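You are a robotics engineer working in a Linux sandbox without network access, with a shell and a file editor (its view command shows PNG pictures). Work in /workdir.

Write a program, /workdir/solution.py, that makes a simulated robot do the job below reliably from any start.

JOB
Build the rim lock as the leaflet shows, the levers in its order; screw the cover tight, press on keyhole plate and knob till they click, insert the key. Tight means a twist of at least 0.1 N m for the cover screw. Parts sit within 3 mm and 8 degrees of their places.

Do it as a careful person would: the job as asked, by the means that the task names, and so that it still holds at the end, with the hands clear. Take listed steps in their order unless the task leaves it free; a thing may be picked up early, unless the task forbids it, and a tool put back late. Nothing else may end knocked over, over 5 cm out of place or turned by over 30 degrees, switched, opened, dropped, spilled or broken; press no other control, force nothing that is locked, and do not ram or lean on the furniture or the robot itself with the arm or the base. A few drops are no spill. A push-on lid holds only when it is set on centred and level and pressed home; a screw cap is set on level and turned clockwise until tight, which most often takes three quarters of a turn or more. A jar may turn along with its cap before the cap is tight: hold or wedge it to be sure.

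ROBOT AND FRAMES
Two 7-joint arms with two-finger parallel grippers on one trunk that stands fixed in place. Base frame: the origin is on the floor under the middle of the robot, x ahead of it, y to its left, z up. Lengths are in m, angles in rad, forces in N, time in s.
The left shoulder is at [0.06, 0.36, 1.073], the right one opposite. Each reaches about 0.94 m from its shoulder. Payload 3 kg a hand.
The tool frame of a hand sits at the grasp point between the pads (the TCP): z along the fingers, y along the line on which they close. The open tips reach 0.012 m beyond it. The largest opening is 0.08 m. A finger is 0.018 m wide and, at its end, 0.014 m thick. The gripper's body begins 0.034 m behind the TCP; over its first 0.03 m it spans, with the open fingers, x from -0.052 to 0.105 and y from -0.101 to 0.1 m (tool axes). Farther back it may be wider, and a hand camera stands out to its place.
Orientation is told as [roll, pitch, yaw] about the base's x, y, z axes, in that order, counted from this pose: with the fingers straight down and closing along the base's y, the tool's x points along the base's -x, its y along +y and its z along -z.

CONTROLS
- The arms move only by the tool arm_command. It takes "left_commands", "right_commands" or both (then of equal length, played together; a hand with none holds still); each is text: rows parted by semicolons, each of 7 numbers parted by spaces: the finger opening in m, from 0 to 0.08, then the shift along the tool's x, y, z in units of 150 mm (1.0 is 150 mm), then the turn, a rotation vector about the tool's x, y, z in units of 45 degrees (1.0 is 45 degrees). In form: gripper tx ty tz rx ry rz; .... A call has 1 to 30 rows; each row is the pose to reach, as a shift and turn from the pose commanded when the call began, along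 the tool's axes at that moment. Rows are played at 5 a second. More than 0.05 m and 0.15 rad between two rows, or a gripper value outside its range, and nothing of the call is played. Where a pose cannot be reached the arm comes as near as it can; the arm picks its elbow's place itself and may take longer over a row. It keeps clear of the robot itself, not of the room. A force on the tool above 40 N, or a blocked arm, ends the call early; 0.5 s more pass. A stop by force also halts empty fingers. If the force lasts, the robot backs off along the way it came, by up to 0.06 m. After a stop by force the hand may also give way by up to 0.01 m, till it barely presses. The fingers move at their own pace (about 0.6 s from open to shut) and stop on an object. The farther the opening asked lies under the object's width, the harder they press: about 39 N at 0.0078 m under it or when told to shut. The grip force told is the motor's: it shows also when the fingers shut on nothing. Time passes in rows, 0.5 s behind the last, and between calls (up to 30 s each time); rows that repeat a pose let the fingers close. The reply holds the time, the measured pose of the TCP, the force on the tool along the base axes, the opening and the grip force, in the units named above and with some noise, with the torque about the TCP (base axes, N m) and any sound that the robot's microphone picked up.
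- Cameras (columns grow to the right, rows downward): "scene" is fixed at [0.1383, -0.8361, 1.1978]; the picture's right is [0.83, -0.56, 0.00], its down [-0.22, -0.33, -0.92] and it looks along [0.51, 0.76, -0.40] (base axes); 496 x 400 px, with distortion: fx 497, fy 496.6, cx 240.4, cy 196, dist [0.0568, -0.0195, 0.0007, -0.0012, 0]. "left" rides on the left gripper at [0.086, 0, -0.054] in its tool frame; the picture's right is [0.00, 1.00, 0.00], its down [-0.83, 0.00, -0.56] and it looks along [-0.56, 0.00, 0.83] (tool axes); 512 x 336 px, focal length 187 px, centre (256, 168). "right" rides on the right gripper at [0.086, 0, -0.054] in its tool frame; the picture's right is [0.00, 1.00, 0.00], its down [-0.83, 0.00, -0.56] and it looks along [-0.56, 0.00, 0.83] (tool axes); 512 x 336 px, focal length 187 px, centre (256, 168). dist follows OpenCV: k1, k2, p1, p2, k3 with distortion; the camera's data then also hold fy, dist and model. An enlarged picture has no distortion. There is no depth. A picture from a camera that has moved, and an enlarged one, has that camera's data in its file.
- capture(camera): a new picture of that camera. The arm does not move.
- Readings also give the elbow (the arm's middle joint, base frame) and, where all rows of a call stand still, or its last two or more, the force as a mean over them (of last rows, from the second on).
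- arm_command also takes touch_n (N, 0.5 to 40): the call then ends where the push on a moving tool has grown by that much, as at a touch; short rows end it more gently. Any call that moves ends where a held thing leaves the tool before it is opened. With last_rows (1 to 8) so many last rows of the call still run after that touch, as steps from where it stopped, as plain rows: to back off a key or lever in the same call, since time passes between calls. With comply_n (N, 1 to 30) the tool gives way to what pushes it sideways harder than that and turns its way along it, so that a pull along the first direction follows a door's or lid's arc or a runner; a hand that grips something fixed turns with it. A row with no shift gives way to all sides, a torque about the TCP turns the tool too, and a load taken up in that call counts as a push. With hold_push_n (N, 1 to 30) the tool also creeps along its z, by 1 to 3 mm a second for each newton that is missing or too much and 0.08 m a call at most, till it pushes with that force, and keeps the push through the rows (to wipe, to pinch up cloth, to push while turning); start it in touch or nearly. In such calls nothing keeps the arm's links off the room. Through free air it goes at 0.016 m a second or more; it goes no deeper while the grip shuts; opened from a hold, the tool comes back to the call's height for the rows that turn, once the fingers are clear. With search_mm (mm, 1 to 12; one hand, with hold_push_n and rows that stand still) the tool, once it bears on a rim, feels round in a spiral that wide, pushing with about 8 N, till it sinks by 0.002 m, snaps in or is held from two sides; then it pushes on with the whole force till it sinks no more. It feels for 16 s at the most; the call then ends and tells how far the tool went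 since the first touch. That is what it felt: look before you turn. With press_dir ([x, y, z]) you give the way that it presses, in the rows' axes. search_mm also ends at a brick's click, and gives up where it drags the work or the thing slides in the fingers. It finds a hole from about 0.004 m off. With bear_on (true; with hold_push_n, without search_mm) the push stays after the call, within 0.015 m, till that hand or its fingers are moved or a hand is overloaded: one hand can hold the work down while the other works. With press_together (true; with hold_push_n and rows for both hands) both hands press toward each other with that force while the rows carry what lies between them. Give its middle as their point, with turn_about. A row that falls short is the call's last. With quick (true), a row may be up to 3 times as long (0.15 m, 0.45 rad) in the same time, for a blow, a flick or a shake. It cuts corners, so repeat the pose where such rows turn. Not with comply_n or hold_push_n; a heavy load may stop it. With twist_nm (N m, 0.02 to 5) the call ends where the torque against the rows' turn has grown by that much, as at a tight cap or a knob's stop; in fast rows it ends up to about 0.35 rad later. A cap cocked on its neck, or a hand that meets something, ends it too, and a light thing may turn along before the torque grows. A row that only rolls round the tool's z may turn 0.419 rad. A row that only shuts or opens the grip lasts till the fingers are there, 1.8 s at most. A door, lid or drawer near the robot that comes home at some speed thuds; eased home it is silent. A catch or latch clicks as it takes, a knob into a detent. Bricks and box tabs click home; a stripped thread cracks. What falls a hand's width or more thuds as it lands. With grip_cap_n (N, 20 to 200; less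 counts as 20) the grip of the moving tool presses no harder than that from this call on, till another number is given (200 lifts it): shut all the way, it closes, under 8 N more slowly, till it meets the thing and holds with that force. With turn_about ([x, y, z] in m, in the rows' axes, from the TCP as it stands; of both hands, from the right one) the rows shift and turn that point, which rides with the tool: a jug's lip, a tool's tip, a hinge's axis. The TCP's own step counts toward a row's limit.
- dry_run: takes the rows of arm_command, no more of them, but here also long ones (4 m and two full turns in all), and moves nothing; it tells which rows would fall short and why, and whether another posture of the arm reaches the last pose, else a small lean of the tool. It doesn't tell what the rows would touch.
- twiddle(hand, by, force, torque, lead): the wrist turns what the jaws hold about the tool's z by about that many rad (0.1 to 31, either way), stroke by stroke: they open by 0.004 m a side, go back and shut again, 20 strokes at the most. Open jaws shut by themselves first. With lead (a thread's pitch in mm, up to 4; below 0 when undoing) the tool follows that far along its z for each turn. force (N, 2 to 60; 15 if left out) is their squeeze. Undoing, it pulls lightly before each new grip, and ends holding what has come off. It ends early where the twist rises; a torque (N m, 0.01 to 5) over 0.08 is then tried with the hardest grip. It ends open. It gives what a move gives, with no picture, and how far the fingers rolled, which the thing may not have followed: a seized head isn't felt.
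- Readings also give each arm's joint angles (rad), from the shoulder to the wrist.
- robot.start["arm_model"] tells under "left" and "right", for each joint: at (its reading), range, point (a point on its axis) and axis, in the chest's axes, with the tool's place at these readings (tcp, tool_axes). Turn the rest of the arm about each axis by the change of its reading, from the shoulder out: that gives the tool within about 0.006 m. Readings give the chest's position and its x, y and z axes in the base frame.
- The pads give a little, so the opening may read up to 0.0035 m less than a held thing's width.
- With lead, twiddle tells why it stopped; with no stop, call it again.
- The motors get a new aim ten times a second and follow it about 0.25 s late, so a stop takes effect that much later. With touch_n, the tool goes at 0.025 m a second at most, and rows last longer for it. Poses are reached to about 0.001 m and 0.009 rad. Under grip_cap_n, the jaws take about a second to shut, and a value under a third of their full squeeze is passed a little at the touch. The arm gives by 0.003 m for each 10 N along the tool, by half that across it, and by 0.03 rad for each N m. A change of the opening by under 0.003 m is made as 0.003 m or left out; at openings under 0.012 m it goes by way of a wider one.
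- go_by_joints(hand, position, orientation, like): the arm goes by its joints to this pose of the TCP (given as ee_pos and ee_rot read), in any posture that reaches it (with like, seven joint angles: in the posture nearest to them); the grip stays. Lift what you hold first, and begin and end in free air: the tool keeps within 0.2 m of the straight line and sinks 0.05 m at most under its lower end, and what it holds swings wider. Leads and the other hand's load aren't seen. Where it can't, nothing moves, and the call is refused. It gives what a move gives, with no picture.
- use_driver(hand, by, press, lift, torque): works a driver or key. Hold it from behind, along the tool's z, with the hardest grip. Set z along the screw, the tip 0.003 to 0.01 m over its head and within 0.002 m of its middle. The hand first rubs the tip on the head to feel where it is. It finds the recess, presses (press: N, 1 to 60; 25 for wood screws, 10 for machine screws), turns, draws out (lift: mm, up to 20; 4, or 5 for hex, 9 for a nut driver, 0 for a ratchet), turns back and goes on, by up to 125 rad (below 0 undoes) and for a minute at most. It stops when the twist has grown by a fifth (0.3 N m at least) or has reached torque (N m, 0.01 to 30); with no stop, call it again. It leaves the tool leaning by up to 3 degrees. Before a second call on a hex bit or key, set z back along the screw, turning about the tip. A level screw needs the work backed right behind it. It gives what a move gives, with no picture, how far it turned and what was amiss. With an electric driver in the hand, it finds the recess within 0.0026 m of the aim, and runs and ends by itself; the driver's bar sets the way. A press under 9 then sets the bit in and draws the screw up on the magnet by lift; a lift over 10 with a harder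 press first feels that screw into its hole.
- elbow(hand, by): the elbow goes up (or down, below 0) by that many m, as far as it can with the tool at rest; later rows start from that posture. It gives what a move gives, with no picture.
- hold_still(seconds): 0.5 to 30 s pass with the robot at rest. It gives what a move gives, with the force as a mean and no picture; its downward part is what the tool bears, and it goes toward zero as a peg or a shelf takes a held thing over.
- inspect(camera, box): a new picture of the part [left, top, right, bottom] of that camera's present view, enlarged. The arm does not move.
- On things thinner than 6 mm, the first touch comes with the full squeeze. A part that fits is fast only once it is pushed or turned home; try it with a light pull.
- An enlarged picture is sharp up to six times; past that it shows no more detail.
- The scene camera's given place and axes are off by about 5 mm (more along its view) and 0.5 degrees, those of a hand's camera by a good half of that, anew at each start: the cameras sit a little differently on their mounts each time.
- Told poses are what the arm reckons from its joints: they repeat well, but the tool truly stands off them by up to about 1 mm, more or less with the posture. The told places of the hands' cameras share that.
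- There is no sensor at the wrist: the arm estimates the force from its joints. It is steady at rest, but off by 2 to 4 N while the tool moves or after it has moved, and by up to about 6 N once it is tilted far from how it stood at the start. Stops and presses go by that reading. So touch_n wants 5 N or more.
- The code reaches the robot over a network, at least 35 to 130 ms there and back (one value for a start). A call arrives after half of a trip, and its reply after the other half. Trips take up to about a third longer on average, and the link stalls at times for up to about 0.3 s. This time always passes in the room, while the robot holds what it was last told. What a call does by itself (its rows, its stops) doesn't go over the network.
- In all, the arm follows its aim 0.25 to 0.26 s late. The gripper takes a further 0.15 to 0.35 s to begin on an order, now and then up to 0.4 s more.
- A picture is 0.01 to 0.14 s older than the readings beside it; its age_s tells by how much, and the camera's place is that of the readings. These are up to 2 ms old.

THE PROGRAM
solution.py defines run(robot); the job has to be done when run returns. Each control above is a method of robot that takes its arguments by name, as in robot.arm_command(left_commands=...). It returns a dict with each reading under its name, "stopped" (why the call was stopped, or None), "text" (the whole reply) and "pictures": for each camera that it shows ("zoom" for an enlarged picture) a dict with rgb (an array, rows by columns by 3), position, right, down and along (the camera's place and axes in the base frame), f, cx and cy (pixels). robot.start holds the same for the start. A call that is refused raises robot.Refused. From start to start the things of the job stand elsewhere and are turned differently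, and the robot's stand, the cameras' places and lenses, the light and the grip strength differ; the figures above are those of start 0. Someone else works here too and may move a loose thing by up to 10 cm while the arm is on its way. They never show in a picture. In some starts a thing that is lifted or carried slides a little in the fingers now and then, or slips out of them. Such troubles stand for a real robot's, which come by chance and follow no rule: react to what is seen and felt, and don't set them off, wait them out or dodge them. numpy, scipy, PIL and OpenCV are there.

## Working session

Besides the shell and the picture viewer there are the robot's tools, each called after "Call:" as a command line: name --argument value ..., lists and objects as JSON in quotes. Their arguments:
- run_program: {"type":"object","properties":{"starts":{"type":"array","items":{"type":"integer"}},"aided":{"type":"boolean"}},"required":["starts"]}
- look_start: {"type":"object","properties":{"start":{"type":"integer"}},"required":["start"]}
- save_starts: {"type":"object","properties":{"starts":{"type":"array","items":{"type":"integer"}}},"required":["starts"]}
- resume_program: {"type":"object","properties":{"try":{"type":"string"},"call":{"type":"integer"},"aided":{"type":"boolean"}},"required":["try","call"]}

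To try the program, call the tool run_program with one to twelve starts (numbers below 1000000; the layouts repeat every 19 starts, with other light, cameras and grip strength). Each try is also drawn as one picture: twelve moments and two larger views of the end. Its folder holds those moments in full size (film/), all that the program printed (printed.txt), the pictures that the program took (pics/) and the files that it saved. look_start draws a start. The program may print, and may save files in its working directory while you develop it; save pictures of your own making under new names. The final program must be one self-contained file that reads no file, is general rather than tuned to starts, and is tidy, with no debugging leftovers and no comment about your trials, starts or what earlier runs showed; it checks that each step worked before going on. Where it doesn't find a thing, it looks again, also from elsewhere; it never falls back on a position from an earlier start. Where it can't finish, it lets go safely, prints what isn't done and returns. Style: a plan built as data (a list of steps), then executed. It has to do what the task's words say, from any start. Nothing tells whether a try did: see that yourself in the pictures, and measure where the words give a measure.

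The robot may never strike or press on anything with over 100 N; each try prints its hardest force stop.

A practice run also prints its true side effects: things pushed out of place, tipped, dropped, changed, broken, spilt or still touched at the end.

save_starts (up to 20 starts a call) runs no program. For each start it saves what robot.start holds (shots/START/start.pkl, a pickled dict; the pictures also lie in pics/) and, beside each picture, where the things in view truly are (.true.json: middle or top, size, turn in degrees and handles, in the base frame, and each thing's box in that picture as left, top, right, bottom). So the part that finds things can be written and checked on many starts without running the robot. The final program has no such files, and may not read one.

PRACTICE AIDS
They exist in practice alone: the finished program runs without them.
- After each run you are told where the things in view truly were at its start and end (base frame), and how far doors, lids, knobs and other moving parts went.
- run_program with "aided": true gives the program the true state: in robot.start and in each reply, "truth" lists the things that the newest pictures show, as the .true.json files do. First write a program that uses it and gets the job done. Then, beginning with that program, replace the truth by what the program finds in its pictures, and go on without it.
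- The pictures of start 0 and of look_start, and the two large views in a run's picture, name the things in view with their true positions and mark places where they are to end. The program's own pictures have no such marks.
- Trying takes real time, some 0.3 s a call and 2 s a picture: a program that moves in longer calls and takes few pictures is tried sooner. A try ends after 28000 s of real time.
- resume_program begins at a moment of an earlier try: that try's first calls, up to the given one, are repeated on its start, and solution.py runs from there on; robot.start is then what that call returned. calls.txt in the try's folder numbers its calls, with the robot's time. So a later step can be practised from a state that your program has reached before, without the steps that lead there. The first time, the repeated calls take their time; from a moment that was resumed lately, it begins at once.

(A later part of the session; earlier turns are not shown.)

```bash
cd /workdir; cat src/e_bench.py
```

```text
from d_arm import *

# ----------------------------------------------------------------------------
# What is known of the things on the bench, and which grasps that leaves
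# ----------------------------------------------------------------------------


class Setback(Exception):
    """Something did not go as planned; the step starts again, after a search for what is `missing`."""

    def __init__(self, reason, missing=None):
        super().__init__(reason)
        self.missing = missing


class Relief:
    """A height map of the table and the bodies on it, each widened by the margin, or narrowed."""

    CORNER, EXTENT, STEP = np.array([450.0, -750.0]), np.array([750.0, 1500.0]), 0.05

    def __init__(self, bodies, margin):
        self.cell = max(0.2, margin / 4)
        self.heights = np.zeros((self.EXTENT / self.cell).astype(int), np.uint16)
        brush = 1 + int(2 * margin / self.cell)
        solids = [apply(place, solid) for shape, place in bodies for solid in shape.volumes]
        for solid in sorted(solids, key=lambda corners: corners[:, 2].max()):
            outline = cv2.convexHull(np.ascontiguousarray(self.cells(solid)[:, ::-1]))
            top = int(max(solid[:, 2].max() - TABLE, 0) / self.STEP)
            cv2.fillConvexPoly(self.heights, outline, top)
            cv2.polylines(self.heights, [outline], True, top, max(brush, 1))
        if margin < 0:
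            self.heights = cv2.erode(self.heights, np.ones((-brush, -brush), np.uint8))

    def cells(self, points):
        return np.rint((points[..., :2] - self.CORNER) / self.cell).astype(np.int32)

    def clearance(self, points):
        """How far the points could sink before one of them touches."""
        cells = np.clip(self.cells(points), 0, np.array(self.heights.shape) - 1)
        return (points[..., 2] - TABLE - self.STEP * self.heights[cells[..., 0], cells[..., 1]]).min(-1)

    def settled(self, shape, place, way=(0, 0, 1)):
        """The pose moved along the way till the shape rests on what is under it; None if it can't lie there."""
        gaps = self.clearance(apply(place, shape.points)[:, None, None] + at_height(arc(0, 0, 1, count=4), 0)[:, None])
        gaps = gaps.max(1)
        near = gaps[gaps > -5]
        if len(near) < 0.7 * len(gaps) or near.min() > 6:
            return None
        return pose(-near.min() * np.divide(way, way[2])) @ place


@dataclass
class Grasp:
    """`tool` is the tool's pose in the part's frame; the part goes from `source` to `target`."""
    grip: Grip
    tool: np.ndarray
    source: np.ndarray
    target: np.ndarray
    opening: float

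    def lean(self):
        return tilt_of(self.tool @ DOWN)

    def is_under(self, tool):
        """Whether a hand in this pose is turned about as the grasp needs it."""
        return np.abs(to_vector(inverse(tool) @ self.source @ self.tool)[3:]).max() < 0.2


class Bench:
    """`loose` holds poses in the base frame, `built` the poses of fitted parts in the case."""

    def __init__(self):
        self.loose, self.built = {}, {}

    def pose(self, name):
        return self.loose["case"] @ self.built[name] if name in self.built else self.loose[name]

    def kind(self, name):
        return CLOSED_CASE if name == "case" and "cover" in self.built else KINDS[name]

    def carrier_of(self, name):
        """The rack, the tray or the case, if this thing rests on one of them."""
        if name in self.built:
            return "case"
        middle = apply(self.loose[name], KINDS[name].shape.middle)
        for carrier in ("rack", "tray"):
            if carrier in self.loose and 5 < self.loose[name][2, 3] - TABLE < 18:
                below = apply(inverse(self.loose[carrier]), [middle]) * (1, 1, 0) + (0, 0, 1)
                if KINDS[carrier].shape.contains(below)[0]:
                    return carrier
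        return None

    def load_of(self, name):
        """The things that ride on this one."""
        return [part for part in (*self.loose, *self.built) if self.carrier_of(part) == name]

    def put(self, name, place):
        """Notes a thing's new pose; what rides on it goes along."""
        for part in set(self.load_of(name)) & set(self.loose):
            self.loose[part] = place @ inverse(self.loose[name]) @ self.loose[part]
        self.loose[name] = place

    def bodies(self, *without):
        return [(KINDS[name].shape, self.pose(name))
                for name in (*self.loose, *self.built) if name not in without]

    def ground_of(self, name):
        """The relief of all that this thing might lie on."""
        return Relief(self.bodies(name, *self.load_of(name)), 0.0)


class Planner:
    """Finds grasps of one part that the arms reach and the other things leave room for."""

    FRONT, MIDDLE = 575.0, flat(680, 20, TABLE)
    RELEASE = 2.4
    ROOMY, TIGHT, BRUSHING = 1.5, 0.0, -1.0
    COSTS = {ROOMY: 0, TIGHT: 10, BRUSHING: 100}

    def __init__(self, bench, name):
        self.bench, self.name = bench, name
        self.kind, others = KINDS[name], bench.bodies(name)
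        self.relief = lru_cache(maxsize=None)(lambda margin: Relief(others, margin))

    def has_room(self, arm, tool, openings, margin):
        """Whether the hand can come straight down to this pose."""
        least = 0.2 if margin > 0 else -0.6
        return (arm.reaches(tool) and arm.reaches(lifted(tool, 60))
                and all(self.relief(margin).clearance(apply(tool, finger_points(opening))) > least
                        for opening in openings)
                and self.relief(3.0).clearance(apply(tool, PALM_SKIN)) > 2.5)

    def lies_free(self, place):
        """Whether the part could lie in this pose on the bare table."""
        points = apply(place, self.kind.shape.points)
        return self.relief(3.0).clearance(points) > -1.5 and points[:, 0].min() > self.FRONT - 15

    def easiest(self, arm, place, tool, openings, margin):
        """Among the part's alike poses, the handiest that leaves the hand room."""
        places = sorted(self.kind.alike(place), key=lambda alike: arm.strain(alike @ tool))
        return next((alike for alike in places if self.has_room(arm, alike @ tool, openings, margin)), None)

    def holds(self, arm, place, grips):
        """The ways to hold the part as (grip, tool pose, margin), the plainest first."""
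        ranked = []
        for rank, grip in enumerate(grips):
            for flip, lean in product((0, 180), grip.leans):
                tool = grip.tool(flip, lean)
                strain = min(arm.strain(alike @ tool) for alike in self.kind.alike(place)[::3])
                cost = 8 * rank / max(len(grips) - 1, 1) + max(lean, -2.5 * lean) + strain / 15
                ranked += [(cost + extra, grip, tool, margin) for margin, extra in self.COSTS.items()]
        return [row[1:] for row in sorted(ranked, key=lambda row: row[0])]

    def grasps(self, arm, source, target, grips=None):
        """The grasps with which this arm can take the part from source to target; None is anywhere."""
        if grips is None:
            grips = self.kind.grips if source is None else self.kind.grips_at(source)
        place = next(place for place in (target, source, self.MIDDLE) if place is not None)
        for grip, tool, margin in self.holds(arm, place, grips):
            end = None
            if target is not None:
                end = self.easiest(arm, target, tool, [grip.width, grip.width + self.RELEASE], margin)
                if end is None:
                    continue
            if source is None:
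                yield Grasp(grip, tool, None, end, grip.width + 12)
                continue
            for gap in (12, 7, 4) if margin > 0 else (7, 4, self.RELEASE):
                start = self.easiest(arm, source, tool, [grip.width, grip.width + gap], margin)
                if start is not None:
                    yield Grasp(grip, tool, start, end, grip.width + gap)
                    break

    def suits(self, grasp, rest):
        """Whether a hand that holds the part so could leave it on a bare table in this resting pose."""
        if tilt_of(rest @ grasp.tool @ DOWN) > 37:
            return False
        fingers, palm = (apply(grasp.tool, points) for points in (finger_points(grasp.grip.width + 3), PALM_SKIN))
        return (apply(rest, fingers)[:, 2].min() > 0.3 and apply(rest, palm)[:, 2].min() > 2.6
                and not self.kind.shape.hides(fingers, 1e4 * rest[2, :3]).any())

    def free_place(self, rest, *holds):
        """A pose on the bare table with much room round it, which is good for each (arm, grasp) of the holds."""
        relief, shape = self.relief(3.0), self.kind.shape
        room = relief.cell * cv2.distanceTransform((relief.heights == 0).astype(np.uint8), cv2.DIST_L2, 3)
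        outline, shifts = shape.points[::1 + len(shape.points) // 80], grid((100, 10), (200, 10))
        moves, ranked = np.array([pose(move) for move in shifts]), []
        for yaw in range(-180, 180, 15):
            place = self.MIDDLE @ turn("z", yaw) @ shift(*-apply(rest, shape.middle)[:2]) @ rest
            points = apply(place, outline) + shifts[:, None]
            cells = relief.cells(points)
            gaps = np.minimum(room[cells[..., 0], cells[..., 1]], points[..., 0] - self.FRONT).min(1)
            good = np.flatnonzero(gaps > 3)
            for arm, grasp in holds:
                good = good[arm.stretch(moves[good] @ place @ grasp.tool) < arm.LONGEST]
                good = good[relief.clearance(apply(place @ grasp.tool, PALM_SKIN[::16]) + shifts[good, None]) > 2.5]
            merits = np.minimum(gaps, 30) - 0.05 * np.linalg.norm(shifts, axis=1) - 0.03 * abs(wrap(yaw + 90))
            ranked += [(merits[i], moves[i] @ place) for i in good[np.argsort(-merits[good])[:15]]]
        for _, place in sorted(ranked, key=lambda row: -row[0]):
            places = [self.easiest(arm, place, grasp.tool, [grasp.grip.width + 12], self.ROOMY) for arm, grasp in holds]
            if all(place is not None for place in places):
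                return places[0]
        return None

    def suited(self, arm, source, target, lying, rests):
        """Grasps on the part as it is `lying` that suit the resting poses: a few for each way the pads face."""
        faced = Counter()
        for grasp in chain(*(self.grasps(arm, source, target, self.kind.grips_at(lying, spare))
                             for spare in (False, True))):
            facing = tuple(np.rint(grasp.tool[:3, 1]))
            if faced[facing] < 2 and all(self.suits(grasp, rest) for rest in rests):
                faced[facing] += 1
                yield grasp

    def hand_over(self, giver, taker, source, target, rest):
        """A grasp with which one arm lays the part in a resting pose where the other can take it further.

        That is to the target; a part that can stand is only stood upright if it rests on its side.
        """
        if not is_toppled(rest):
            taking = (replace(grasp, tool=inverse(rest) @ grasp.tool) for grasp in self.grasps(taker, None, target)
                      if self.kind.stands and self.suits(grasp, pose()))
        elif self.kind.stands:
            taking = self.suited(taker, None, None, rest, [rest, self.kind.righted(rest)])
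        else:
            taking = self.suited(taker, None, target, rest, [rest])
        taking = list(islice(taking, 2))
        rests = [self.kind.grounded(source), rest] if is_toppled(source) else [rest]
        for grasp in self.suited(giver, source, None, source, rests) if taking else ():
            for other in taking:
                grasp.target = self.free_place(rest, (giver, grasp), (taker, other))
                if grasp.target is not None:
                    return grasp
        return None

    def slide(self, arm, distance):
        """A grasp that slides the thing toward the arm, by as much of the distance as there is room for."""
        source = self.bench.pose(self.name)
        relief = Relief(self.bench.bodies(self.name, *self.bench.load_of(self.name)), 4.0)
        toward = pose(unit((arm.shoulder - apply(source, self.kind.shape.middle)) * (1, 1, 0)))
        moves = sorted(product(np.arange(distance, 0, -4.0), (0, 12, -12, 25, -25, 45, -45)),
                       key=lambda move: -move[0] * np.cos(np.radians(move[1])))
        grasps = list(islice(self.grasps(arm, source, None, self.kind.handles), 12))
        for (length, angle), grasp in product(moves, grasps):
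            points = apply(source, np.vstack([self.kind.shape.points + (0, 0, 1.5),
                                              apply(grasp.tool, finger_points(grasp.opening)[::4])]))
            move = length * (turn("z", angle) @ toward)[:3, 3]
            if all(relief.clearance(points + share * move) > 0 for share in (1, 0.75, 0.5, 0.25)):
                grasp.target = pose(move) @ source
                return grasp
        return None
```

```bash
cd /workdir; cat src/b_models.py
```

```text
from a_geometry import *

# ----------------------------------------------------------------------------
# The hand
# ----------------------------------------------------------------------------

DOWN = pose(rotation=np.diag([-1.0, 1.0, -1.0]))
MOUNT = shift(86.1, 0, -53.6) @ turn("y", -34.21) @ turn("z", 90)
TIP_REACH, TIP_HALF, TIP_RADIUS = 12.2, 8.8, 4.45


def make_finger():
    """A finger in the tool's axes; y counts outward from its pad, which has crossed grooves."""
    def slab(outline, y, side):
        return np.c_[side * outline[:, 0], np.full(len(outline), y), outline[:, 1]]

    def tip(x, z):
        corner = arc(TIP_HALF - TIP_RADIUS, TIP_REACH - TIP_RADIUS, TIP_RADIUS, 0, 90, 5)
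        return np.vstack([[(x, z), (TIP_HALF, z)], corner, [(x, TIP_REACH)]])

    solids = []
    for side in (-1, 1):
        solids.append(np.vstack([slab(tip(2.16, 5.68), 0.06, side), slab(tip(0, 3.52), 1.6, side)]))
        solids.append(np.vstack([slab(rectangle(2.16, TIP_HALF, -5.33, 1.36), 0.06, side),
                                 slab(rectangle(0, TIP_HALF, -5.33, 3.52), 1.6, side)]))
    for z, depths in ((-5.33, (1.6, 9.65)), (-5.82, (9.65, 14.45))):
        solids.append(np.vstack([slab(tip(0, z), y, side) for y in depths for side in (-1, 1)]))
    solids.append(np.vstack([at_height(rectangle(-9.06, 9.06, 8.16, 15.62), -5.82),
                             at_height(rectangle(-10.46, 10.46, 18.52, 26.4), -24)]))
    return Shape(solids)


def make_palm():
    """The gripper's body with the box on its back, the camera on its stalk, and the wrist."""
    def across(outline, half):
        return np.array([(x, y, z) for x, z in outline for y in (-half, half)], float)

    body = [box(-18, 18, -95, 95, -40, -34), box(-21, 21, -101, 101, -60, -40), box(-32, 32, -104, 104, -105, -90)]
    return Shape([np.vstack(body), box(-52, -20, -17, 17, -86, -44), lathe(0, 0, [(50, -150), (50, -100)]),
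                  across([(92, -45), (73, -59), (92, -84), (111, -70)], 14),
                  across([(80, -62), (85, -75), (30, -105), (25, -92)], 8)], spacing=2.0)


FINGER = make_finger()
PALM = make_palm()
FINGER_SKIN = Shape([box(-TIP_HALF, TIP_HALF, 0, 14.45, -5.8, TIP_REACH), FINGER.volumes[-1]]).skin(1.6)
PALM_SKIN = PALM.skin(4.0)


def fingers_at(tool, width):
    return [(FINGER, tool @ turn("z", side) @ shift(y=width / 2)) for side in (0, 180)]


@lru_cache(maxsize=64)
def finger_points(width):
    return np.vstack([apply(place, FINGER_SKIN) for _, place in fingers_at(np.eye(4), width)])


# ----------------------------------------------------------------------------
# The lock's parts and what they lie on; each has its origin in its underside
# ----------------------------------------------------------------------------

TABLE = 740.0
FLOOR, RIM, LID = 3.0, 24.0, 27.0
PIVOT, HUB, KEYWAY = (-22, -14), (-50, 38), (10, -38)
SCREW_POSTS = ((52, -41), (-62, -40))


def pin(x, y, radius, z0, z1, taper=1.8):
    return lathe(x, y, [(radius, z0), (radius, z1 - taper), (radius - taper / 2.1, z1)], 16)


def keyhole(x, y):
    return np.vstack([arc(x, y, 3.55, -55, 235, 16), [(x - 2.05, y - 13), (x + 2.05, y - 13)]])


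def make_case():
    walls = [(-78, -75, -56, 56), (-75, 75, -56, -53), (-75, 21.4, 53, 56), (30.6, 75, 53, 56),
             (75, 78, -56, -26.6), (75, 78, -1.4, 11.4), (75, 78, 32.6, 56)]
    solids = [box(-78, 78, -56, 56, 0, FLOOR), box(21.4, 30.6, 53, 56, FLOOR, 8),
              box(-45, -42, 16, 28, FLOOR, 10)]
    solids += [box(*wall, FLOOR, RIM) for wall in walls]
    solids += [pin(*at, 2.8, FLOOR, 30, 2.0) for at in (PIVOT, (62, 44))]
    solids += [pin(14, y, 2, FLOOR, 12) for y in (15.5, 28.5)]
    solids += [pin(*arc(*HUB, 11.4, angle, angle, 1)[0], 2, FLOOR, 9) for angle in (45, 135, 215, 325)]
    solids += [lathe(*at, [(6.5, FLOOR), (6.5, RIM)]) for at in SCREW_POSTS]
    solids += [box(x - 1.4, x + 1.4, y - 1.2, y + 1.2, FLOOR, 8)
               for x in (-39.5, -17.5) for y in (16.25, 27.75)]
    holes = [(arc(*at, 2.5), RIM) for at in SCREW_POSTS] + [(arc(*KEYWAY, 3.5), FLOOR)]
    return Shape(solids, [loop(at_height(*hole)) for hole in holes], spacing=1.5)


def make_follower():
    return Shape([lathe(0, 0, [(9, 0), (9, 20)]), box(-4, 4, -20, -7, 0, 8), pin(0, -16, 2, 8, 17)],
                 opening(rectangle(-4.3, 4.3, -4.3, 4.3), 0, 20))


def make_latch():
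    head = [(50, -10), (80, -10), (89, 7), (89, 10), (50, 10)]
    return Shape([box(-14, 50, -4, 4, 0, 8), prism(head, 0, 19), box(69.6, 74.4, 10, 14.8, 0, 19),
                  pin(-8, 0, 2, 8, 17)])


def make_snib():
    return Shape([box(-8, 8, -10, -2, 0, 19.8), box(-4.2, 4.2, -2, 2, 6, 19.8),
                  soft_box(-8.2, 8.2, 2, 10, 0, 20, 1.8)])


def make_spring():
    """The coil as a tube along x."""
    lying = shift(z=4) @ turn("y", 90)
    rims = [(apply(lying, rim), apply(turn("y", 90), facing)) for rim, facing in opening(arc(0, 0, 2.95), -13, 13)]
    return Shape([apply(lying, lathe(0, 0, [(3.9, -13), (3.9, 13)]))], rims, spacing=0.7)


def make_bolt():
    return Shape([box(-42, 48, -9, 9, 0, 3), box(48, 78, -12, 12, 0, 20), pin(14, 0, 2.15, 3, 20)],
                 opening(rectangle(-38, -18.9, -3.1, 3.1), 0, 3))


def make_link():
    return Shape([prism(np.vstack([arc(21, 0, 6, -90, 90, 9), arc(-21, 0, 6, 90, 270, 9)]), 0, 4)],
                 opening(arc(21, 0, 2.5, count=16), 0, 4) + opening(arc(-21, 0, 2.5, count=16), 0, 4))


def make_lever():
    heel = np.vstack([arc(0, 0, 8, 108, 252, 9), [(14, -13), (25, -13), (25, 13), (14, 13)]])
    toe = [(39, -13), (52, -13), (62, -8.5), (62, 9), (57, 13), (39, 13)]
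    holes = (arc(0, 0, 3.1, count=16), rectangle(33.3, 38.7, -3.1, 3.1), rectangle(47.1, 53, -3.1, 3.1))
    return Shape([prism(heel, 0, 3), box(25, 39, -10, 13, 0, 3), prism(toe, 0, 3)],
                 [rim for hole in holes for rim in opening(hole, 0, 3)]
                 + [loop(at_height([(6, -9.7), (6, 9.7)], 3)), loop(at_height([(25, -13), (25, 13)], 3))])


def make_cover():
    holes = [arc(*at, 3.3) for at in (PIVOT, (62, 44), *SCREW_POSTS)] + [arc(*HUB, 6.55), keyhole(*KEYWAY)]
    return Shape([prism(rounded(-78, 78, -56, 56, 1.5, 3), 0, 3), soft_box(-14, 34, -3.4, 10.1, 1, 13.4, 2)]
                 + [pin(KEYWAY[0] + x, KEYWAY[1], 1.5, 3, 6.5, 1.2) for x in (-9, 9)],
                 [rim for hole in holes for rim in opening(hole, 0, 3)], spacing=1.5)


def make_screw():
    return Shape([lathe(0, 0, [(1.5, 0), (2.95, 1.5), (2.95, 11)]), lathe(0, 0, [(5.5, 11), (5.5, 13.7), (4.38, 15)])],
                 [loop(at_height(arc(0, 0, 3.1), 15))], spacing=0.7)


def make_plate():
    holes = (keyhole(0, 0), arc(-9, 0, 1.95, count=12), arc(9, 0, 1.95, count=12))
    return Shape([prism(rounded(-14, 14, -17, 11, 8), 0, 6)],
                 [rim for hole in holes for rim in opening(hole, 0, 6)])


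def make_rose():
    return Shape([lathe(0, 0, [(17, 0), (17, 6.2), (14.5, 8.2), (10, 9)], 32)], opening(arc(0, 0, 6.15), 0, 9))


def make_key():
    def standing(outline, x):
        return np.c_[np.full(len(outline), x), outline]

    bow = np.vstack([standing(arc(0, 63, 13), x) for x in (-2.25, 2.25)])
    return Shape([lathe(0, 0, [(2.85, 0), (2.85, 52)], 16), bow, box(-1.5, 1.5, -11.7, -2, 5, 19.8)],
                 [loop(standing(arc(0, 64, 7), 2.25 * side), (side, 0.0, 0.0)) for side in (-1, 1)])


def make_knob():
    angles = np.radians([-70, -55, -40, -27, -13, 0, 13, 27, 40, 55, 70, 85])
    radii = 23 * np.cos(angles) ** np.where(angles > 0, 0.8, 0.93)
    heights = 29.65 + np.where(angles > 0, 14.3, 13.5) * np.sin(angles)
    return Shape([lathe(0, 0, [(9.45, 0), (9.45, 18)]), lathe(0, 0, [(9.4, 14), (12.5, 18)]),
                  lathe(0, 0, zip(radii, heights), 32)], spacing=1.5)


def make_rack():
    solids = [box(-55, 55, -218.5, 71, 0, 8), box(-50, 50, -140, -104, 8, 30), box(-50, 50, -194, -170, 8, 20)]
    cradle = [box(x - 28, x - 24, y + 42.4, y + 45.6, 8, 20) for x in (-10, 10) for y in (-6.1, 6.1)]
    props = [box(-23, -17, -9, 9, 8, 15.5), box(17, 23, -9, 9, 8, 15.5), box(16, 52, -68, -40, 8, 15.5),
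             box(-34, -26, -58, -50, 8, 20)]
    return Shape(solids, blanks=cradle + props, spacing=2.0)


def make_tray():
    rails = [box(x - 2, x + 2, -76, 76, 8, 15.5) for x in (-76, -28, 28, 76)]
    return Shape([box(-102, 102, -85, 85, 0, 8)], blanks=rails, spacing=2.0)


def make_screwdriver():
    """It stands on its tip; its colour changes at three bands."""
    profiles = ([(0.6, 0), (3, 3.2), (3, 106)], [(4, 102), (9.5, 103.3), (12.3, 106.3), (13.2, 111), (11.8, 125)],
                [(11.6, 119), (15, 143), (15.9, 156), (16.2, 195), (14.7, 199.5), (10.5, 202.8), (3, 204.5)])
    ring = np.vstack([arc(0, 0, 1), (1, 0)])
    bands = [(at_height(radius * ring, z), at_height(ring, 0))
             for radius, z in ((3.02, 15.5), (12.7, 126.5), (16.2, 188.3))]
    return Shape([lathe(0, 0, profile) for profile in profiles], bands, spacing=1.5)


LEANING = turn("y", 30) @ turn("z", -90) @ turn("x", 90)
LEVER_ICONS = ((120, 257, 0), (187, 257, 0), (-147.7, 169.3, 0), (-80.7, 169.3, 0), (-13.7, 169.3, 0))


def make_leaflet():
    """The sheet as it leans; LEANING maps its face (x to the right, y upward) to its foot."""
    strips = [apply(LEANING, box(-210, 210, y, y + 9, -4, -0.2)) for y in range(-4, 297, 9)]
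    frames = [rectangle(-210, 210, -4.5, 297), rectangle(-201, 201, 3.7, 265.7), rectangle(-201, 201, 90.5, 178.5),
              rectangle(-134, 134, 90.5, 265.7), rectangle(-67, 67, 3.7, 265.7)]
    lines = [loop(apply(LEANING, at_height(frame, 0)), LEANING[:3, 2]) for frame in frames]
    return Shape(lines=lines, blanks=strips, spacing=3.0)


def up_to(degrees):
    return range(-degrees, degrees + 1, 3)


@dataclass
class Grip:
    """Where the pads go on a part that lies in the pose `rest`.

    They close along the direction `across` (degrees), reach down to the height `tips` and are
    centred on (x, y) at the height `level`; the hand takes one of the `leans`.
    On a thin part they `sink` so much deeper, unless they meet what it lies on.
    """
    x: float
    y: float
    across: float
    width: float
    tips: float
    level: float
    leans: tuple = up_to(21)
    round: bool = False
    sink: float = 0.0
    rest: np.ndarray = field(default_factory=pose)

    def tool(self, flip, lean):
        """The tool's pose in the part's frame; it leans about the closing direction, camera up."""
        angle, depth = np.radians(max(abs(lean), 1e-6)), self.level - self.tips
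        chord = min(2 * TIP_HALF / np.cos(angle), 2 * depth / np.sin(2 * angle))
        side = 1 if lean >= 0 else -1
        corner = side * (chord / 2 - depth * np.tan(angle))
        return (inverse(self.rest) @ flat(self.x, self.y, self.tips, self.across - 90 + flip) @ DOWN
                @ shift(x=-corner) @ turn("y", lean) @ shift(side * TIP_HALF, 0, -TIP_REACH))

    def toppled(self, rest):
        """The like grips on the part as it lies in another pose."""
        change = rest @ inverse(self.rest)
        closing = (change @ turn("z", self.across))[:3, 0]
        if self.round and tilt_of(rest) < 160:
            closing = unit(np.cross(rest[:3, 2], (0, 0, 1)))
        if abs(closing[2]) > 0.3:
            return []
        across, grips = np.degrees(np.arctan2(closing[1], closing[0])), []
        for rise in (0, 2, 4):
            x, y, level = apply(change, (self.x, self.y, self.level + rise))
            grips += [Grip(x, y, across, self.width, tips, level, range(-42, 13, 3), self.round, rest=rest)
                      for tips in sorted({max(level - depth, 0.6) for depth in (9, 7, 5)})]
        return grips


@dataclass
class Kind:
    """A kind of thing, carried by its `grips` or else by its `spares`, and slid by its `handles`.

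    It looks alike every `period` degrees of yaw (0: at any yaw). It may topple onto its `sides`,
    given as (tilt, spin); from a tilt of `tips_back` it falls onto its base, if it `stands` at all.
    A `vague` shape lets false poses score that much more than the true one.
    """
    shape: Shape
    period: float = 360.0
    grips: tuple = ()
    handles: tuple = ()
    sides: tuple = ()
    spares: tuple = ()
    shows_yaw: bool = True
    stands: bool = True
    tips_back: float = 25.0
    vague: float = 0.0

    def height(self):
        return self.shape.corners[:, 2].max()

    def grounded(self, place):
        return lifted(place, -self.shape.bottom(place))

    def rests(self):
        """The poses in which it may lie on the plane z = 0, the upright one first."""
        return [pose(), *(self.grounded(turn("x", tilt) @ turn("z", spin)) for tilt, spin in self.sides)]

    def righted(self, place):
        """The nearest pose on the plane z = 0 from which the toppled thing falls onto its base."""
        axis = unit(np.cross(place[2, :3], (0, 0, 1)))
        return self.grounded(from_vector(np.r_[0, 0, 0, np.radians(self.tips_back) * axis]))

    def grips_at(self, place, spare=False):
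        """The grips, or the spares, on the thing as it lies in this pose."""
        grips = self.spares if spare else self.grips
        if not is_toppled(place):
            return [grip for grip in grips if not is_toppled(grip.rest)]
        return [side for grip in grips for side in grip.toppled(self.grounded(place))]

    def alike(self, place):
        """The poses that are the same as this one."""
        return [place @ turn("z", yaw) for yaw in np.arange(0, 360, 360 if is_toppled(place) else self.period or 15)]

    def nearest(self, place, other):
        """Of the poses that are the same as this one, the one that is turned most like the other."""
        angle = yaw_of(inverse(place) @ other)
        return place @ turn("z", self.period * round(angle / self.period) if self.period else angle)


def round_pin(x, width, tips, level):
    return tuple(Grip(x, 0, across, width, tips, level, up_to(33), round=True) for across in range(0, 180, 15))


def end_to_end(x, height):
    """A grip on the top and the underside of a part that lies on its side."""
    return Grip(x, -height / 2, 90, height, -7, 0, rest=turn("x", 90))


LEVER_COLOURS = ("red", "yellow", "green", "blue", "white")
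LEVER = Kind(make_lever(), 360, (Grip(20, 0, 90, 26, 0.6, 3, up_to(6), sink=1.8),),
             spares=(Grip(46, 0, 90, 26, 0.6, 3, up_to(6), sink=1.8), Grip(27, 0, 0, 70, 0.6, 3, up_to(6), sink=1.8)))
SCREW = Kind(make_screw(), 0, (Grip(0, 0, 0, 11, 11.4, 14, up_to(9), round=True, sink=1.5),),
             sides=((75, 0), (180, 0)), shows_yaw=False, stands=False)
DRIVER = Kind(make_screwdriver(), 0, (Grip(0, 0, 0, 25, 108, 117, round=True),
                                      Grip(0, 0, 0, 6, 78, 87, round=True)),
              sides=((86.4, 0),), shows_yaw=False, stands=False)
KINDS = {
    "case": Kind(make_case(), handles=tuple(Grip(x, -54.5, 90, 3, 12, 20) for x in (12, -8, -28))),
    "follower": Kind(make_follower(), 360, (Grip(0, 0, 0, 18, 9, 16, round=True),),
                     sides=((90, 75), (90, -75), (180, 0)),
                     spares=(*(Grip(0, 0, across, 18, 9, 16, round=True) for across in (45, 90, 135)),
                             end_to_end(0, 20))),
    "latch": Kind(make_latch(), 360, (Grip(69.5, 3.5, 0, 39, 9, 16),),
                  (Grip(69.5, 0, 0, 39, 8.7, 16, up_to(33)), *round_pin(-8, 4, 8.7, 16)), ((90, 0), (90, 172.6)),
                  (Grip(59, 0, 90, 20, 5, 12), Grip(40, 0, 90, 8, 0.6, 6), end_to_end(62, 19))),
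    "snib": Kind(make_snib(), 360, (Grip(0, 0, 90, 20, 10, 16), Grip(0, -11, 0, 16, 10, 16)),
                 sides=((90, 0), (90, 90), (90, 180), (90, 270)), spares=(Grip(0, 0, 0, 16.4, 10, 16),)),
    "spring": Kind(make_spring(), 180, (Grip(0, 0, 90, 8, 1.5, 5.3, (-18, 18)),), vague=0.1),
    "bolt": Kind(make_bolt(), 360, (Grip(63, 0, 0, 30, 6, 15),), round_pin(14, 4.3, 4.5, 15), ((90, 0), (90, 180)),
                 (Grip(58, 0, 90, 24, 6, 13), Grip(14, 0, 90, 4.3, 7, 14), end_to_end(58, 20))),
    "link": Kind(make_link(), 180, (Grip(0, 0, 90, 12, -1.5, 3, up_to(9)),
                                    Grip(0, 0, 90, 12, 0.6, 4, up_to(9), sink=1.5))),
    **{f"{colour} lever": LEVER for colour in LEVER_COLOURS},
    "cover": Kind(make_cover(), 360, (Grip(0, 3.35, 90, 13.5, 4, 10), Grip(10, 3.35, 0, 48, 4, 10))),
    "first screw": SCREW,
    "second screw": SCREW,
    "spindle": Kind(Shape([soft_box(-4, 4, -4, 4, 0, 50, 0.6)]), 90, (Grip(0, 0, 0, 8, 36, 43),),
                    sides=((90, 0),), stands=False),
    "keyhole plate": Kind(make_plate(), 360, (Grip(0, 0, 0, 28, 1.2, 5, up_to(12)),
                                              Grip(0, -3, 90, 28, 1.2, 5, up_to(12)))),
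    "rose": Kind(make_rose(), 0, (Grip(0, 0, 0, 34, 0.8, 5, up_to(12), round=True),), shows_yaw=False),
    "key": Kind(make_key(), 360, (Grip(0, 0, 0, 4.5, 54, 63),), sides=((90, 90), (90, 270)),
                spares=(Grip(0, 0, 90, 26, 54, 62),), stands=False),
    "knob": Kind(make_knob(), 90, (Grip(0, 0, 0, 46, 21.3, 30, round=True),), sides=((64, 0), (180, 0)),
                 shows_yaw=False, tips_back=0),
    "rack": Kind(make_rack(), handles=(Grip(0, -182, 90, 24, 11, 17),)),
    "tray": Kind(make_tray(), 180),
    "mat": Kind(Shape([box(-104, 104, -81, 81, 0, 3)], spacing=2.0), 180),
    "screwdriver": DRIVER,
    "leaflet": Kind(make_leaflet()),
}
CLOSED_CASE = Kind(Shape.joined([(KINDS["case"].shape, shift()), (KINDS["cover"].shape, shift(z=RIM))], 2.0))

RACK_PLACES = {
    "knob": flat(-30, -54, 8), "link": flat(0, 0, 16), "keyhole plate": flat(34, -50.8, 16),
    "snib": flat(30, 44.2, 8), "spring": flat(-26, 44, 15), "spindle": flat(-36.4, -122, 8),
    "key": flat(36, -117.8, 8) @ turn("x", 3),
    "first screw": flat(36, -182, 9), "second screw": flat(-36, -182, 9),
}
```

```bash
cd /workdir; cat src/d_arm.py
```

```text
from b_models import *
from c_vision import *

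# ----------------------------------------------------------------------------
# One arm with its gripper and camera
# ----------------------------------------------------------------------------


class Arm:
    """`aim` is the commanded pose and `pose` the one read back; both are the TCP's."""

    LONGEST = 714.0
    WRIST, STROKE = (-105.0, 200.0), 240.0
    VIEW = np.array([512, 336])
    FOCAL = 186.7

    def __init__(self, robot, side):
        self.robot, self.side = robot, side
        self.sign = 1 if side == "left" else -1
        self.shoulder = np.array([60.0, 360.0 * self.sign, 1073.0])
        self.parking = flat(580, 430 * self.sign, 930) @ DOWN
        self.correction, self.offset, self.clicks = np.eye(4), np.zeros(3), 0
        self.read(robot.start)
        self.aim, self.opening = self.pose, min(self.width, 80.0)

    def read(self, reply):
        angles = Rotation.from_euler("xyz", reply[f"{self.side}_ee_rot"])
        position = 1000 * np.array(reply[f"{self.side}_ee_pos"]) + self.offset
        self.pose = pose(position, angles.as_matrix()) @ DOWN
        self.width = 1000 * reply[f"{self.side}_gripper_width"]
        force = reply[f"{self.side}_wrist_force"]
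        self.push, self.load = force[2], np.linalg.norm(force)
        self.text = reply.get("text", "")
        self.clicks += any(line.startswith("heard") and ("snap" in line or "click" in line)
                           for line in self.text.splitlines())
        return reply

    def order(self, control, **arguments):
        """Calls one of the robot's controls; tells why it was stopped, if it was."""
        try:
            return self.read(control(**arguments))["stopped"]
        except self.robot.Refused as refusal:
            self.read(self.robot.hold_still(seconds=0.5))
            self.text = str(refusal)
            return self.text

    # -- reach

    def stretch(self, tool):
        """How far the wrist would be from the shoulder, for one pose or for many."""
        out = tool[..., :3, 3] - self.shoulder
        along = (out * tool[..., :3, 2]).sum(-1)
        return np.hypot(np.sqrt(np.abs((out * out).sum(-1) - along ** 2)) - 88, along - 207)

    def forearm(self, tool):
        """The way that the forearm would point, with the elbow up."""
        stretch = np.clip(self.stretch(tool), 300, self.LONGEST)
        dip = np.arccos((393 ** 2 + stretch ** 2 - 326 ** 2) / (2 * 393 * stretch))
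        return unit(unit(tool[:3, 3] - 207 * tool[:3, 2] - self.shoulder) - (0, 0, np.tan(dip)))

    def roll(self, tool):
        """The hand's turn from the forearm's direction, counted within the wrist's range."""
        x, y, _ = self.forearm(tool) @ tool[:3, :3]
        middle = np.mean(self.WRIST)
        return wrap(self.sign * np.degrees(np.arctan2(y, -x)) - middle) + middle

    def strain(self, tool):
        """How far the wrist would be turned from its handiest angle."""
        return abs(self.roll(tool) - 30)

    def reaches(self, tool):
        """Whether the arm gets there, without flipping its wrist for a lean."""
        return (self.stretch(tool) < self.LONGEST and self.WRIST[0] < self.roll(tool) < self.WRIST[1]
                and abs(self.roll(tool) - self.roll(upright(tool))) < 60)

    # -- moving

    def way(self, start, end, step, angle=7.0):
        """Poses along a straight line; the hand turns the way that its wrist allows."""
        swing = wrap(yaw_of(upright(end)) - yaw_of(upright(start)))
        swing += 360 * round((-self.sign * (self.roll(end) - self.roll(start)) - swing) / 360)
        lean = to_vector(inverse(turn("z", swing) @ start) @ end)[3:]
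        travel = end[:3, 3] - start[:3, 3]
        turning = abs(swing) + np.degrees(np.linalg.norm(lean))
        count = int(max(np.linalg.norm(travel) / step, turning / angle)) + 1
        poses = [pose(start[:3, 3] + share * travel,
                      (turn("z", share * swing) @ start @ from_vector(np.r_[0, 0, 0, share * lean]))[:3, :3])
                 for share in np.arange(1, count + 1) / count]
        return [self.within_reach(between) for between in poses[:-1]] + [end]

    def within_reach(self, tool):
        inward = unit((self.shoulder - tool[:3, 3]) * (1, 1, 0))
        return pose(inward * max(self.stretch(tool) - self.LONGEST - 2, 0)) @ tool

    def play(self, poses, **options):
        """Plays the poses as rows; tells whether all of them were reached."""
        if np.linalg.norm((self.aim - self.pose)[:3, 3]) > 5 + 0.4 * self.load:
            self.aim = self.pose
        for first in range(0, len(poses), 20):
            batch = poses[first:first + 20]
            rows = (to_vector(inverse(self.aim) @ target) / np.repeat([150, np.pi / 4], 3) for target in batch)
            text = ";".join(" ".join(f"{value:.5f}" for value in (self.opening / 1000, *row)) for row in rows)
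            stopped = self.order(self.robot.arm_command, **{f"{self.side}_commands": text}, **options)
            self.aim = batch[-1]
            if stopped or "out of reach" in self.text:
                self.aim = self.pose
                return False
        return True

    def move(self, *targets, step=40.0, **options):
        poses, start = [], self.aim
        for target in targets:
            poses += self.way(start, target, step)
            start = target
        return self.play(poses + [start], **options)

    def settle(self, target, within, tries=6):
        """Comes to the target from aside till it is met, since the joints ignore very small steps."""
        command = target
        for _ in range(tries):
            self.play([shift(2, 2, 4) @ command @ from_vector(np.r_[0, 0, 0, 0.008, 0.008, 0.015]), command, command])
            miss = (target - self.pose)[:3, 3]
            if np.hypot(*miss[:2]) < within:
                break
            command = pose(0.5 * miss) @ command

    def lower(self, depth, force=7.0):
        """Goes straight down by this depth, or till the push has grown by the force."""
        depths = np.linspace(0, depth, int(depth / 1.8) + 2)[1:]
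        self.play([lifted(self.aim, -down) for down in (*depths, depth)], touch_n=force)

    def wiggle(self):
        """Circles with a light push till what is held sinks off a rim, then goes down till it bears again."""
        start, height = self.aim, self.pose[2, 3]
        for nudge in arc(0, 0, 1.2, count=4):
            self.play(2 * [shift(*nudge, -1.8) @ start])
            if self.pose[2, 3] < height - 1:
                break
        else:
            self.play([lifted(start, -1.8), start, start])
        self.lower(4, 5)

    def press(self, over, force):
        """Pushes down till a click or this force, then lets up; keeps the TCP over the given pose."""
        start, clicks, idle = self.aim, self.clicks, self.push
        for _ in range(16):
            command = shift(*(over - self.pose)[:2, 3], -1.3) @ self.aim
            if not self.play([command, command]) or self.clicks > clicks or self.push - idle > force:
                break
        eased = pose((*over[:2, 3], self.pose[2, 3]), start[:3, :3])
        self.play([eased, eased])

    def spin(self, degrees):
        """Rolls the hand about its fingers, clockwise as seen from the wrist."""
        shares = np.linspace(0, 1, int(abs(degrees) / 22) + 2)[1:]
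        return self.play([self.aim @ turn("z", share * degrees) for share in shares])

    def roll_to(self, roll):
        return self.spin(self.sign * (roll - self.roll(self.aim)))

    def screw(self, width, turns):
        """Turns a head of this width that stands between the open fingers, stroke by stroke."""
        opening, start = self.opening, self.roll(self.aim)
        for _ in range(int(np.ceil(360 * turns / self.STROKE))):
            turned = (self.roll_to(np.mean(self.WRIST) + self.STROKE / 2) and self.grip(width)
                      and self.spin(self.STROKE))
            self.set_opening(opening)
            if not turned:
                break
        self.roll_to(start)

    def drive(self, turns, twist):
        """Works the held screwdriver; tells whether the screw has stopped it by this twist (N m)."""
        stopped = self.order(self.robot.use_driver, hand=self.side, by=float(2 * np.pi * turns), press=10, lift=4,
                             torque=twist)
        self.aim = self.pose
        return "twist has grown" in (stopped or "")

    def unwind(self):
        """Rises, then parks by the joints, in a posture like the one at the start."""
        self.move(self.within_reach(lifted(self.aim, max(self.parking[2, 3] - self.aim[2, 3], 0))))
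        self.order(self.robot.go_by_joints, hand=self.side, position=(self.parking[:3, 3] / 1000).tolist(),
                   orientation=[0, 0, 0], like=list(map(float, self.robot.start[f"{self.side}_joint angles"])))
        self.aim = self.pose

    def grip(self, width):
        """Shuts the fingers; tells whether they hold something of this width."""
        self.set_opening(0)
        return abs(self.width - width) < 3.5

    def set_opening(self, width):
        width = float(np.clip(width, 0, 80))
        if width != self.opening:
            self.opening = width
            any(self.play([self.aim]) for _ in range(3))

    # -- looking

    def camera(self):
        return self.pose @ MOUNT @ self.correction

    def window(self, points):
        """The part of the camera's view (left, top, right, bottom) that holds these points."""
        local = apply(inverse(self.camera()), points)
        pixels = self.VIEW / 2 + self.FOCAL * local[:, :2] / np.maximum(local[:, 2:], 10)
        return np.r_[np.clip(pixels.min(0), 0, self.VIEW), np.clip(pixels.max(0), 0, self.VIEW)]

    def enlarged(self, window):
        share = np.clip(((window[2:] - window[:2]) / self.VIEW).max(), 1 / 6, 1)
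        size = np.ceil(share * self.VIEW)
        corner = np.clip(np.round((window[:2] + window[2:] - size) / 2), 0, self.VIEW - size)
        reply = self.robot.inspect(camera=self.side, box=[int(v) for v in (*corner, *(corner + size))])
        return reply["pictures"]["zoom"]

    def picture(self, data):
        """The picture; the arm's poses are shifted to agree with its camera's told place."""
        picture = Picture(data, self.correction)
        picture.tool = picture.told @ inverse(MOUNT)
        change = picture.tool[:3, 3] - self.pose[:3, 3]
        self.offset, self.aim, self.pose = self.offset + change, pose(change) @ self.aim, picture.tool
        picture.blockers = fingers_at(picture.tool, self.width)
        return picture

    def look(self, points, margin=4.0):
        """One enlarged picture that holds these points."""
        around = np.vstack([points + margin * np.array(way) for way in np.vstack([np.eye(3), -np.eye(3)])])
        return self.picture(self.enlarged(self.window(around)))

    def panorama(self, points, zoom):
        """One picture of these points, put together from enlarged ones."""
        window = self.window(points)
        corner, size = np.floor(window[:2]), np.ceil(window[2:] - window[:2])
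        data = self.robot.capture(camera=self.side)["pictures"][self.side]
        whole = dict(data, f=zoom * data["f"], cx=zoom * (data["cx"] - corner[0]),
                     cy=zoom * (data["cy"] - corner[1]))
        extent = tuple(int(v) for v in zoom * size)
        blurred = resampled(data, whole, extent)[0]
        rgb, tile = blurred.copy(), self.VIEW / zoom
        counts = np.ceil((size - 4) / (tile - 4)).astype(int)
        for x in np.linspace(0, max(size[0] - tile[0], 0), counts[0]):
            for y in np.linspace(0, max(size[1] - tile[1], 0), counts[1]):
                start = corner + (x, y)
                piece, covered = resampled(self.enlarged(np.r_[start, start + tile]), whole, extent)
                gain = np.median((blurred[covered] + 1) / (piece[covered] + 1), axis=0)
                rgb[covered] = gain * piece[covered]
        return self.picture(dict(whole, rgb=np.clip(rgb, 0, 255).astype(np.uint8)))

    def calibrate(self):
        """Finds how the camera sits on its mount from its view of the open fingers."""
        self.correction, pictures = np.eye(4), []
        for _, place in fingers_at(self.pose, self.width):
            picture = self.look(apply(place, FINGER.corners[FINGER.corners[:, 2] > -10]), margin=7)
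            finger = inverse(self.pose) @ place
            picture.camera, picture.blockers = MOUNT, []
            pictures.append((picture, finger))
        pair = Shape.joined([(FINGER, finger) for _, finger in pictures])
        pictures = [picture for picture, _ in pictures]
        guesses = best_guesses(pictures, pair, [np.eye(4)], grid((9, 1), (9, 1), (9, 1)), 0.7)
        fit = best_fit(pictures, pair, guesses, [5, 5, 5, 0.4, 0.4, 0.4])
        self.correction = inverse(MOUNT) @ inverse(fit.pose) @ MOUNT
        return fit.share > 0.7
```

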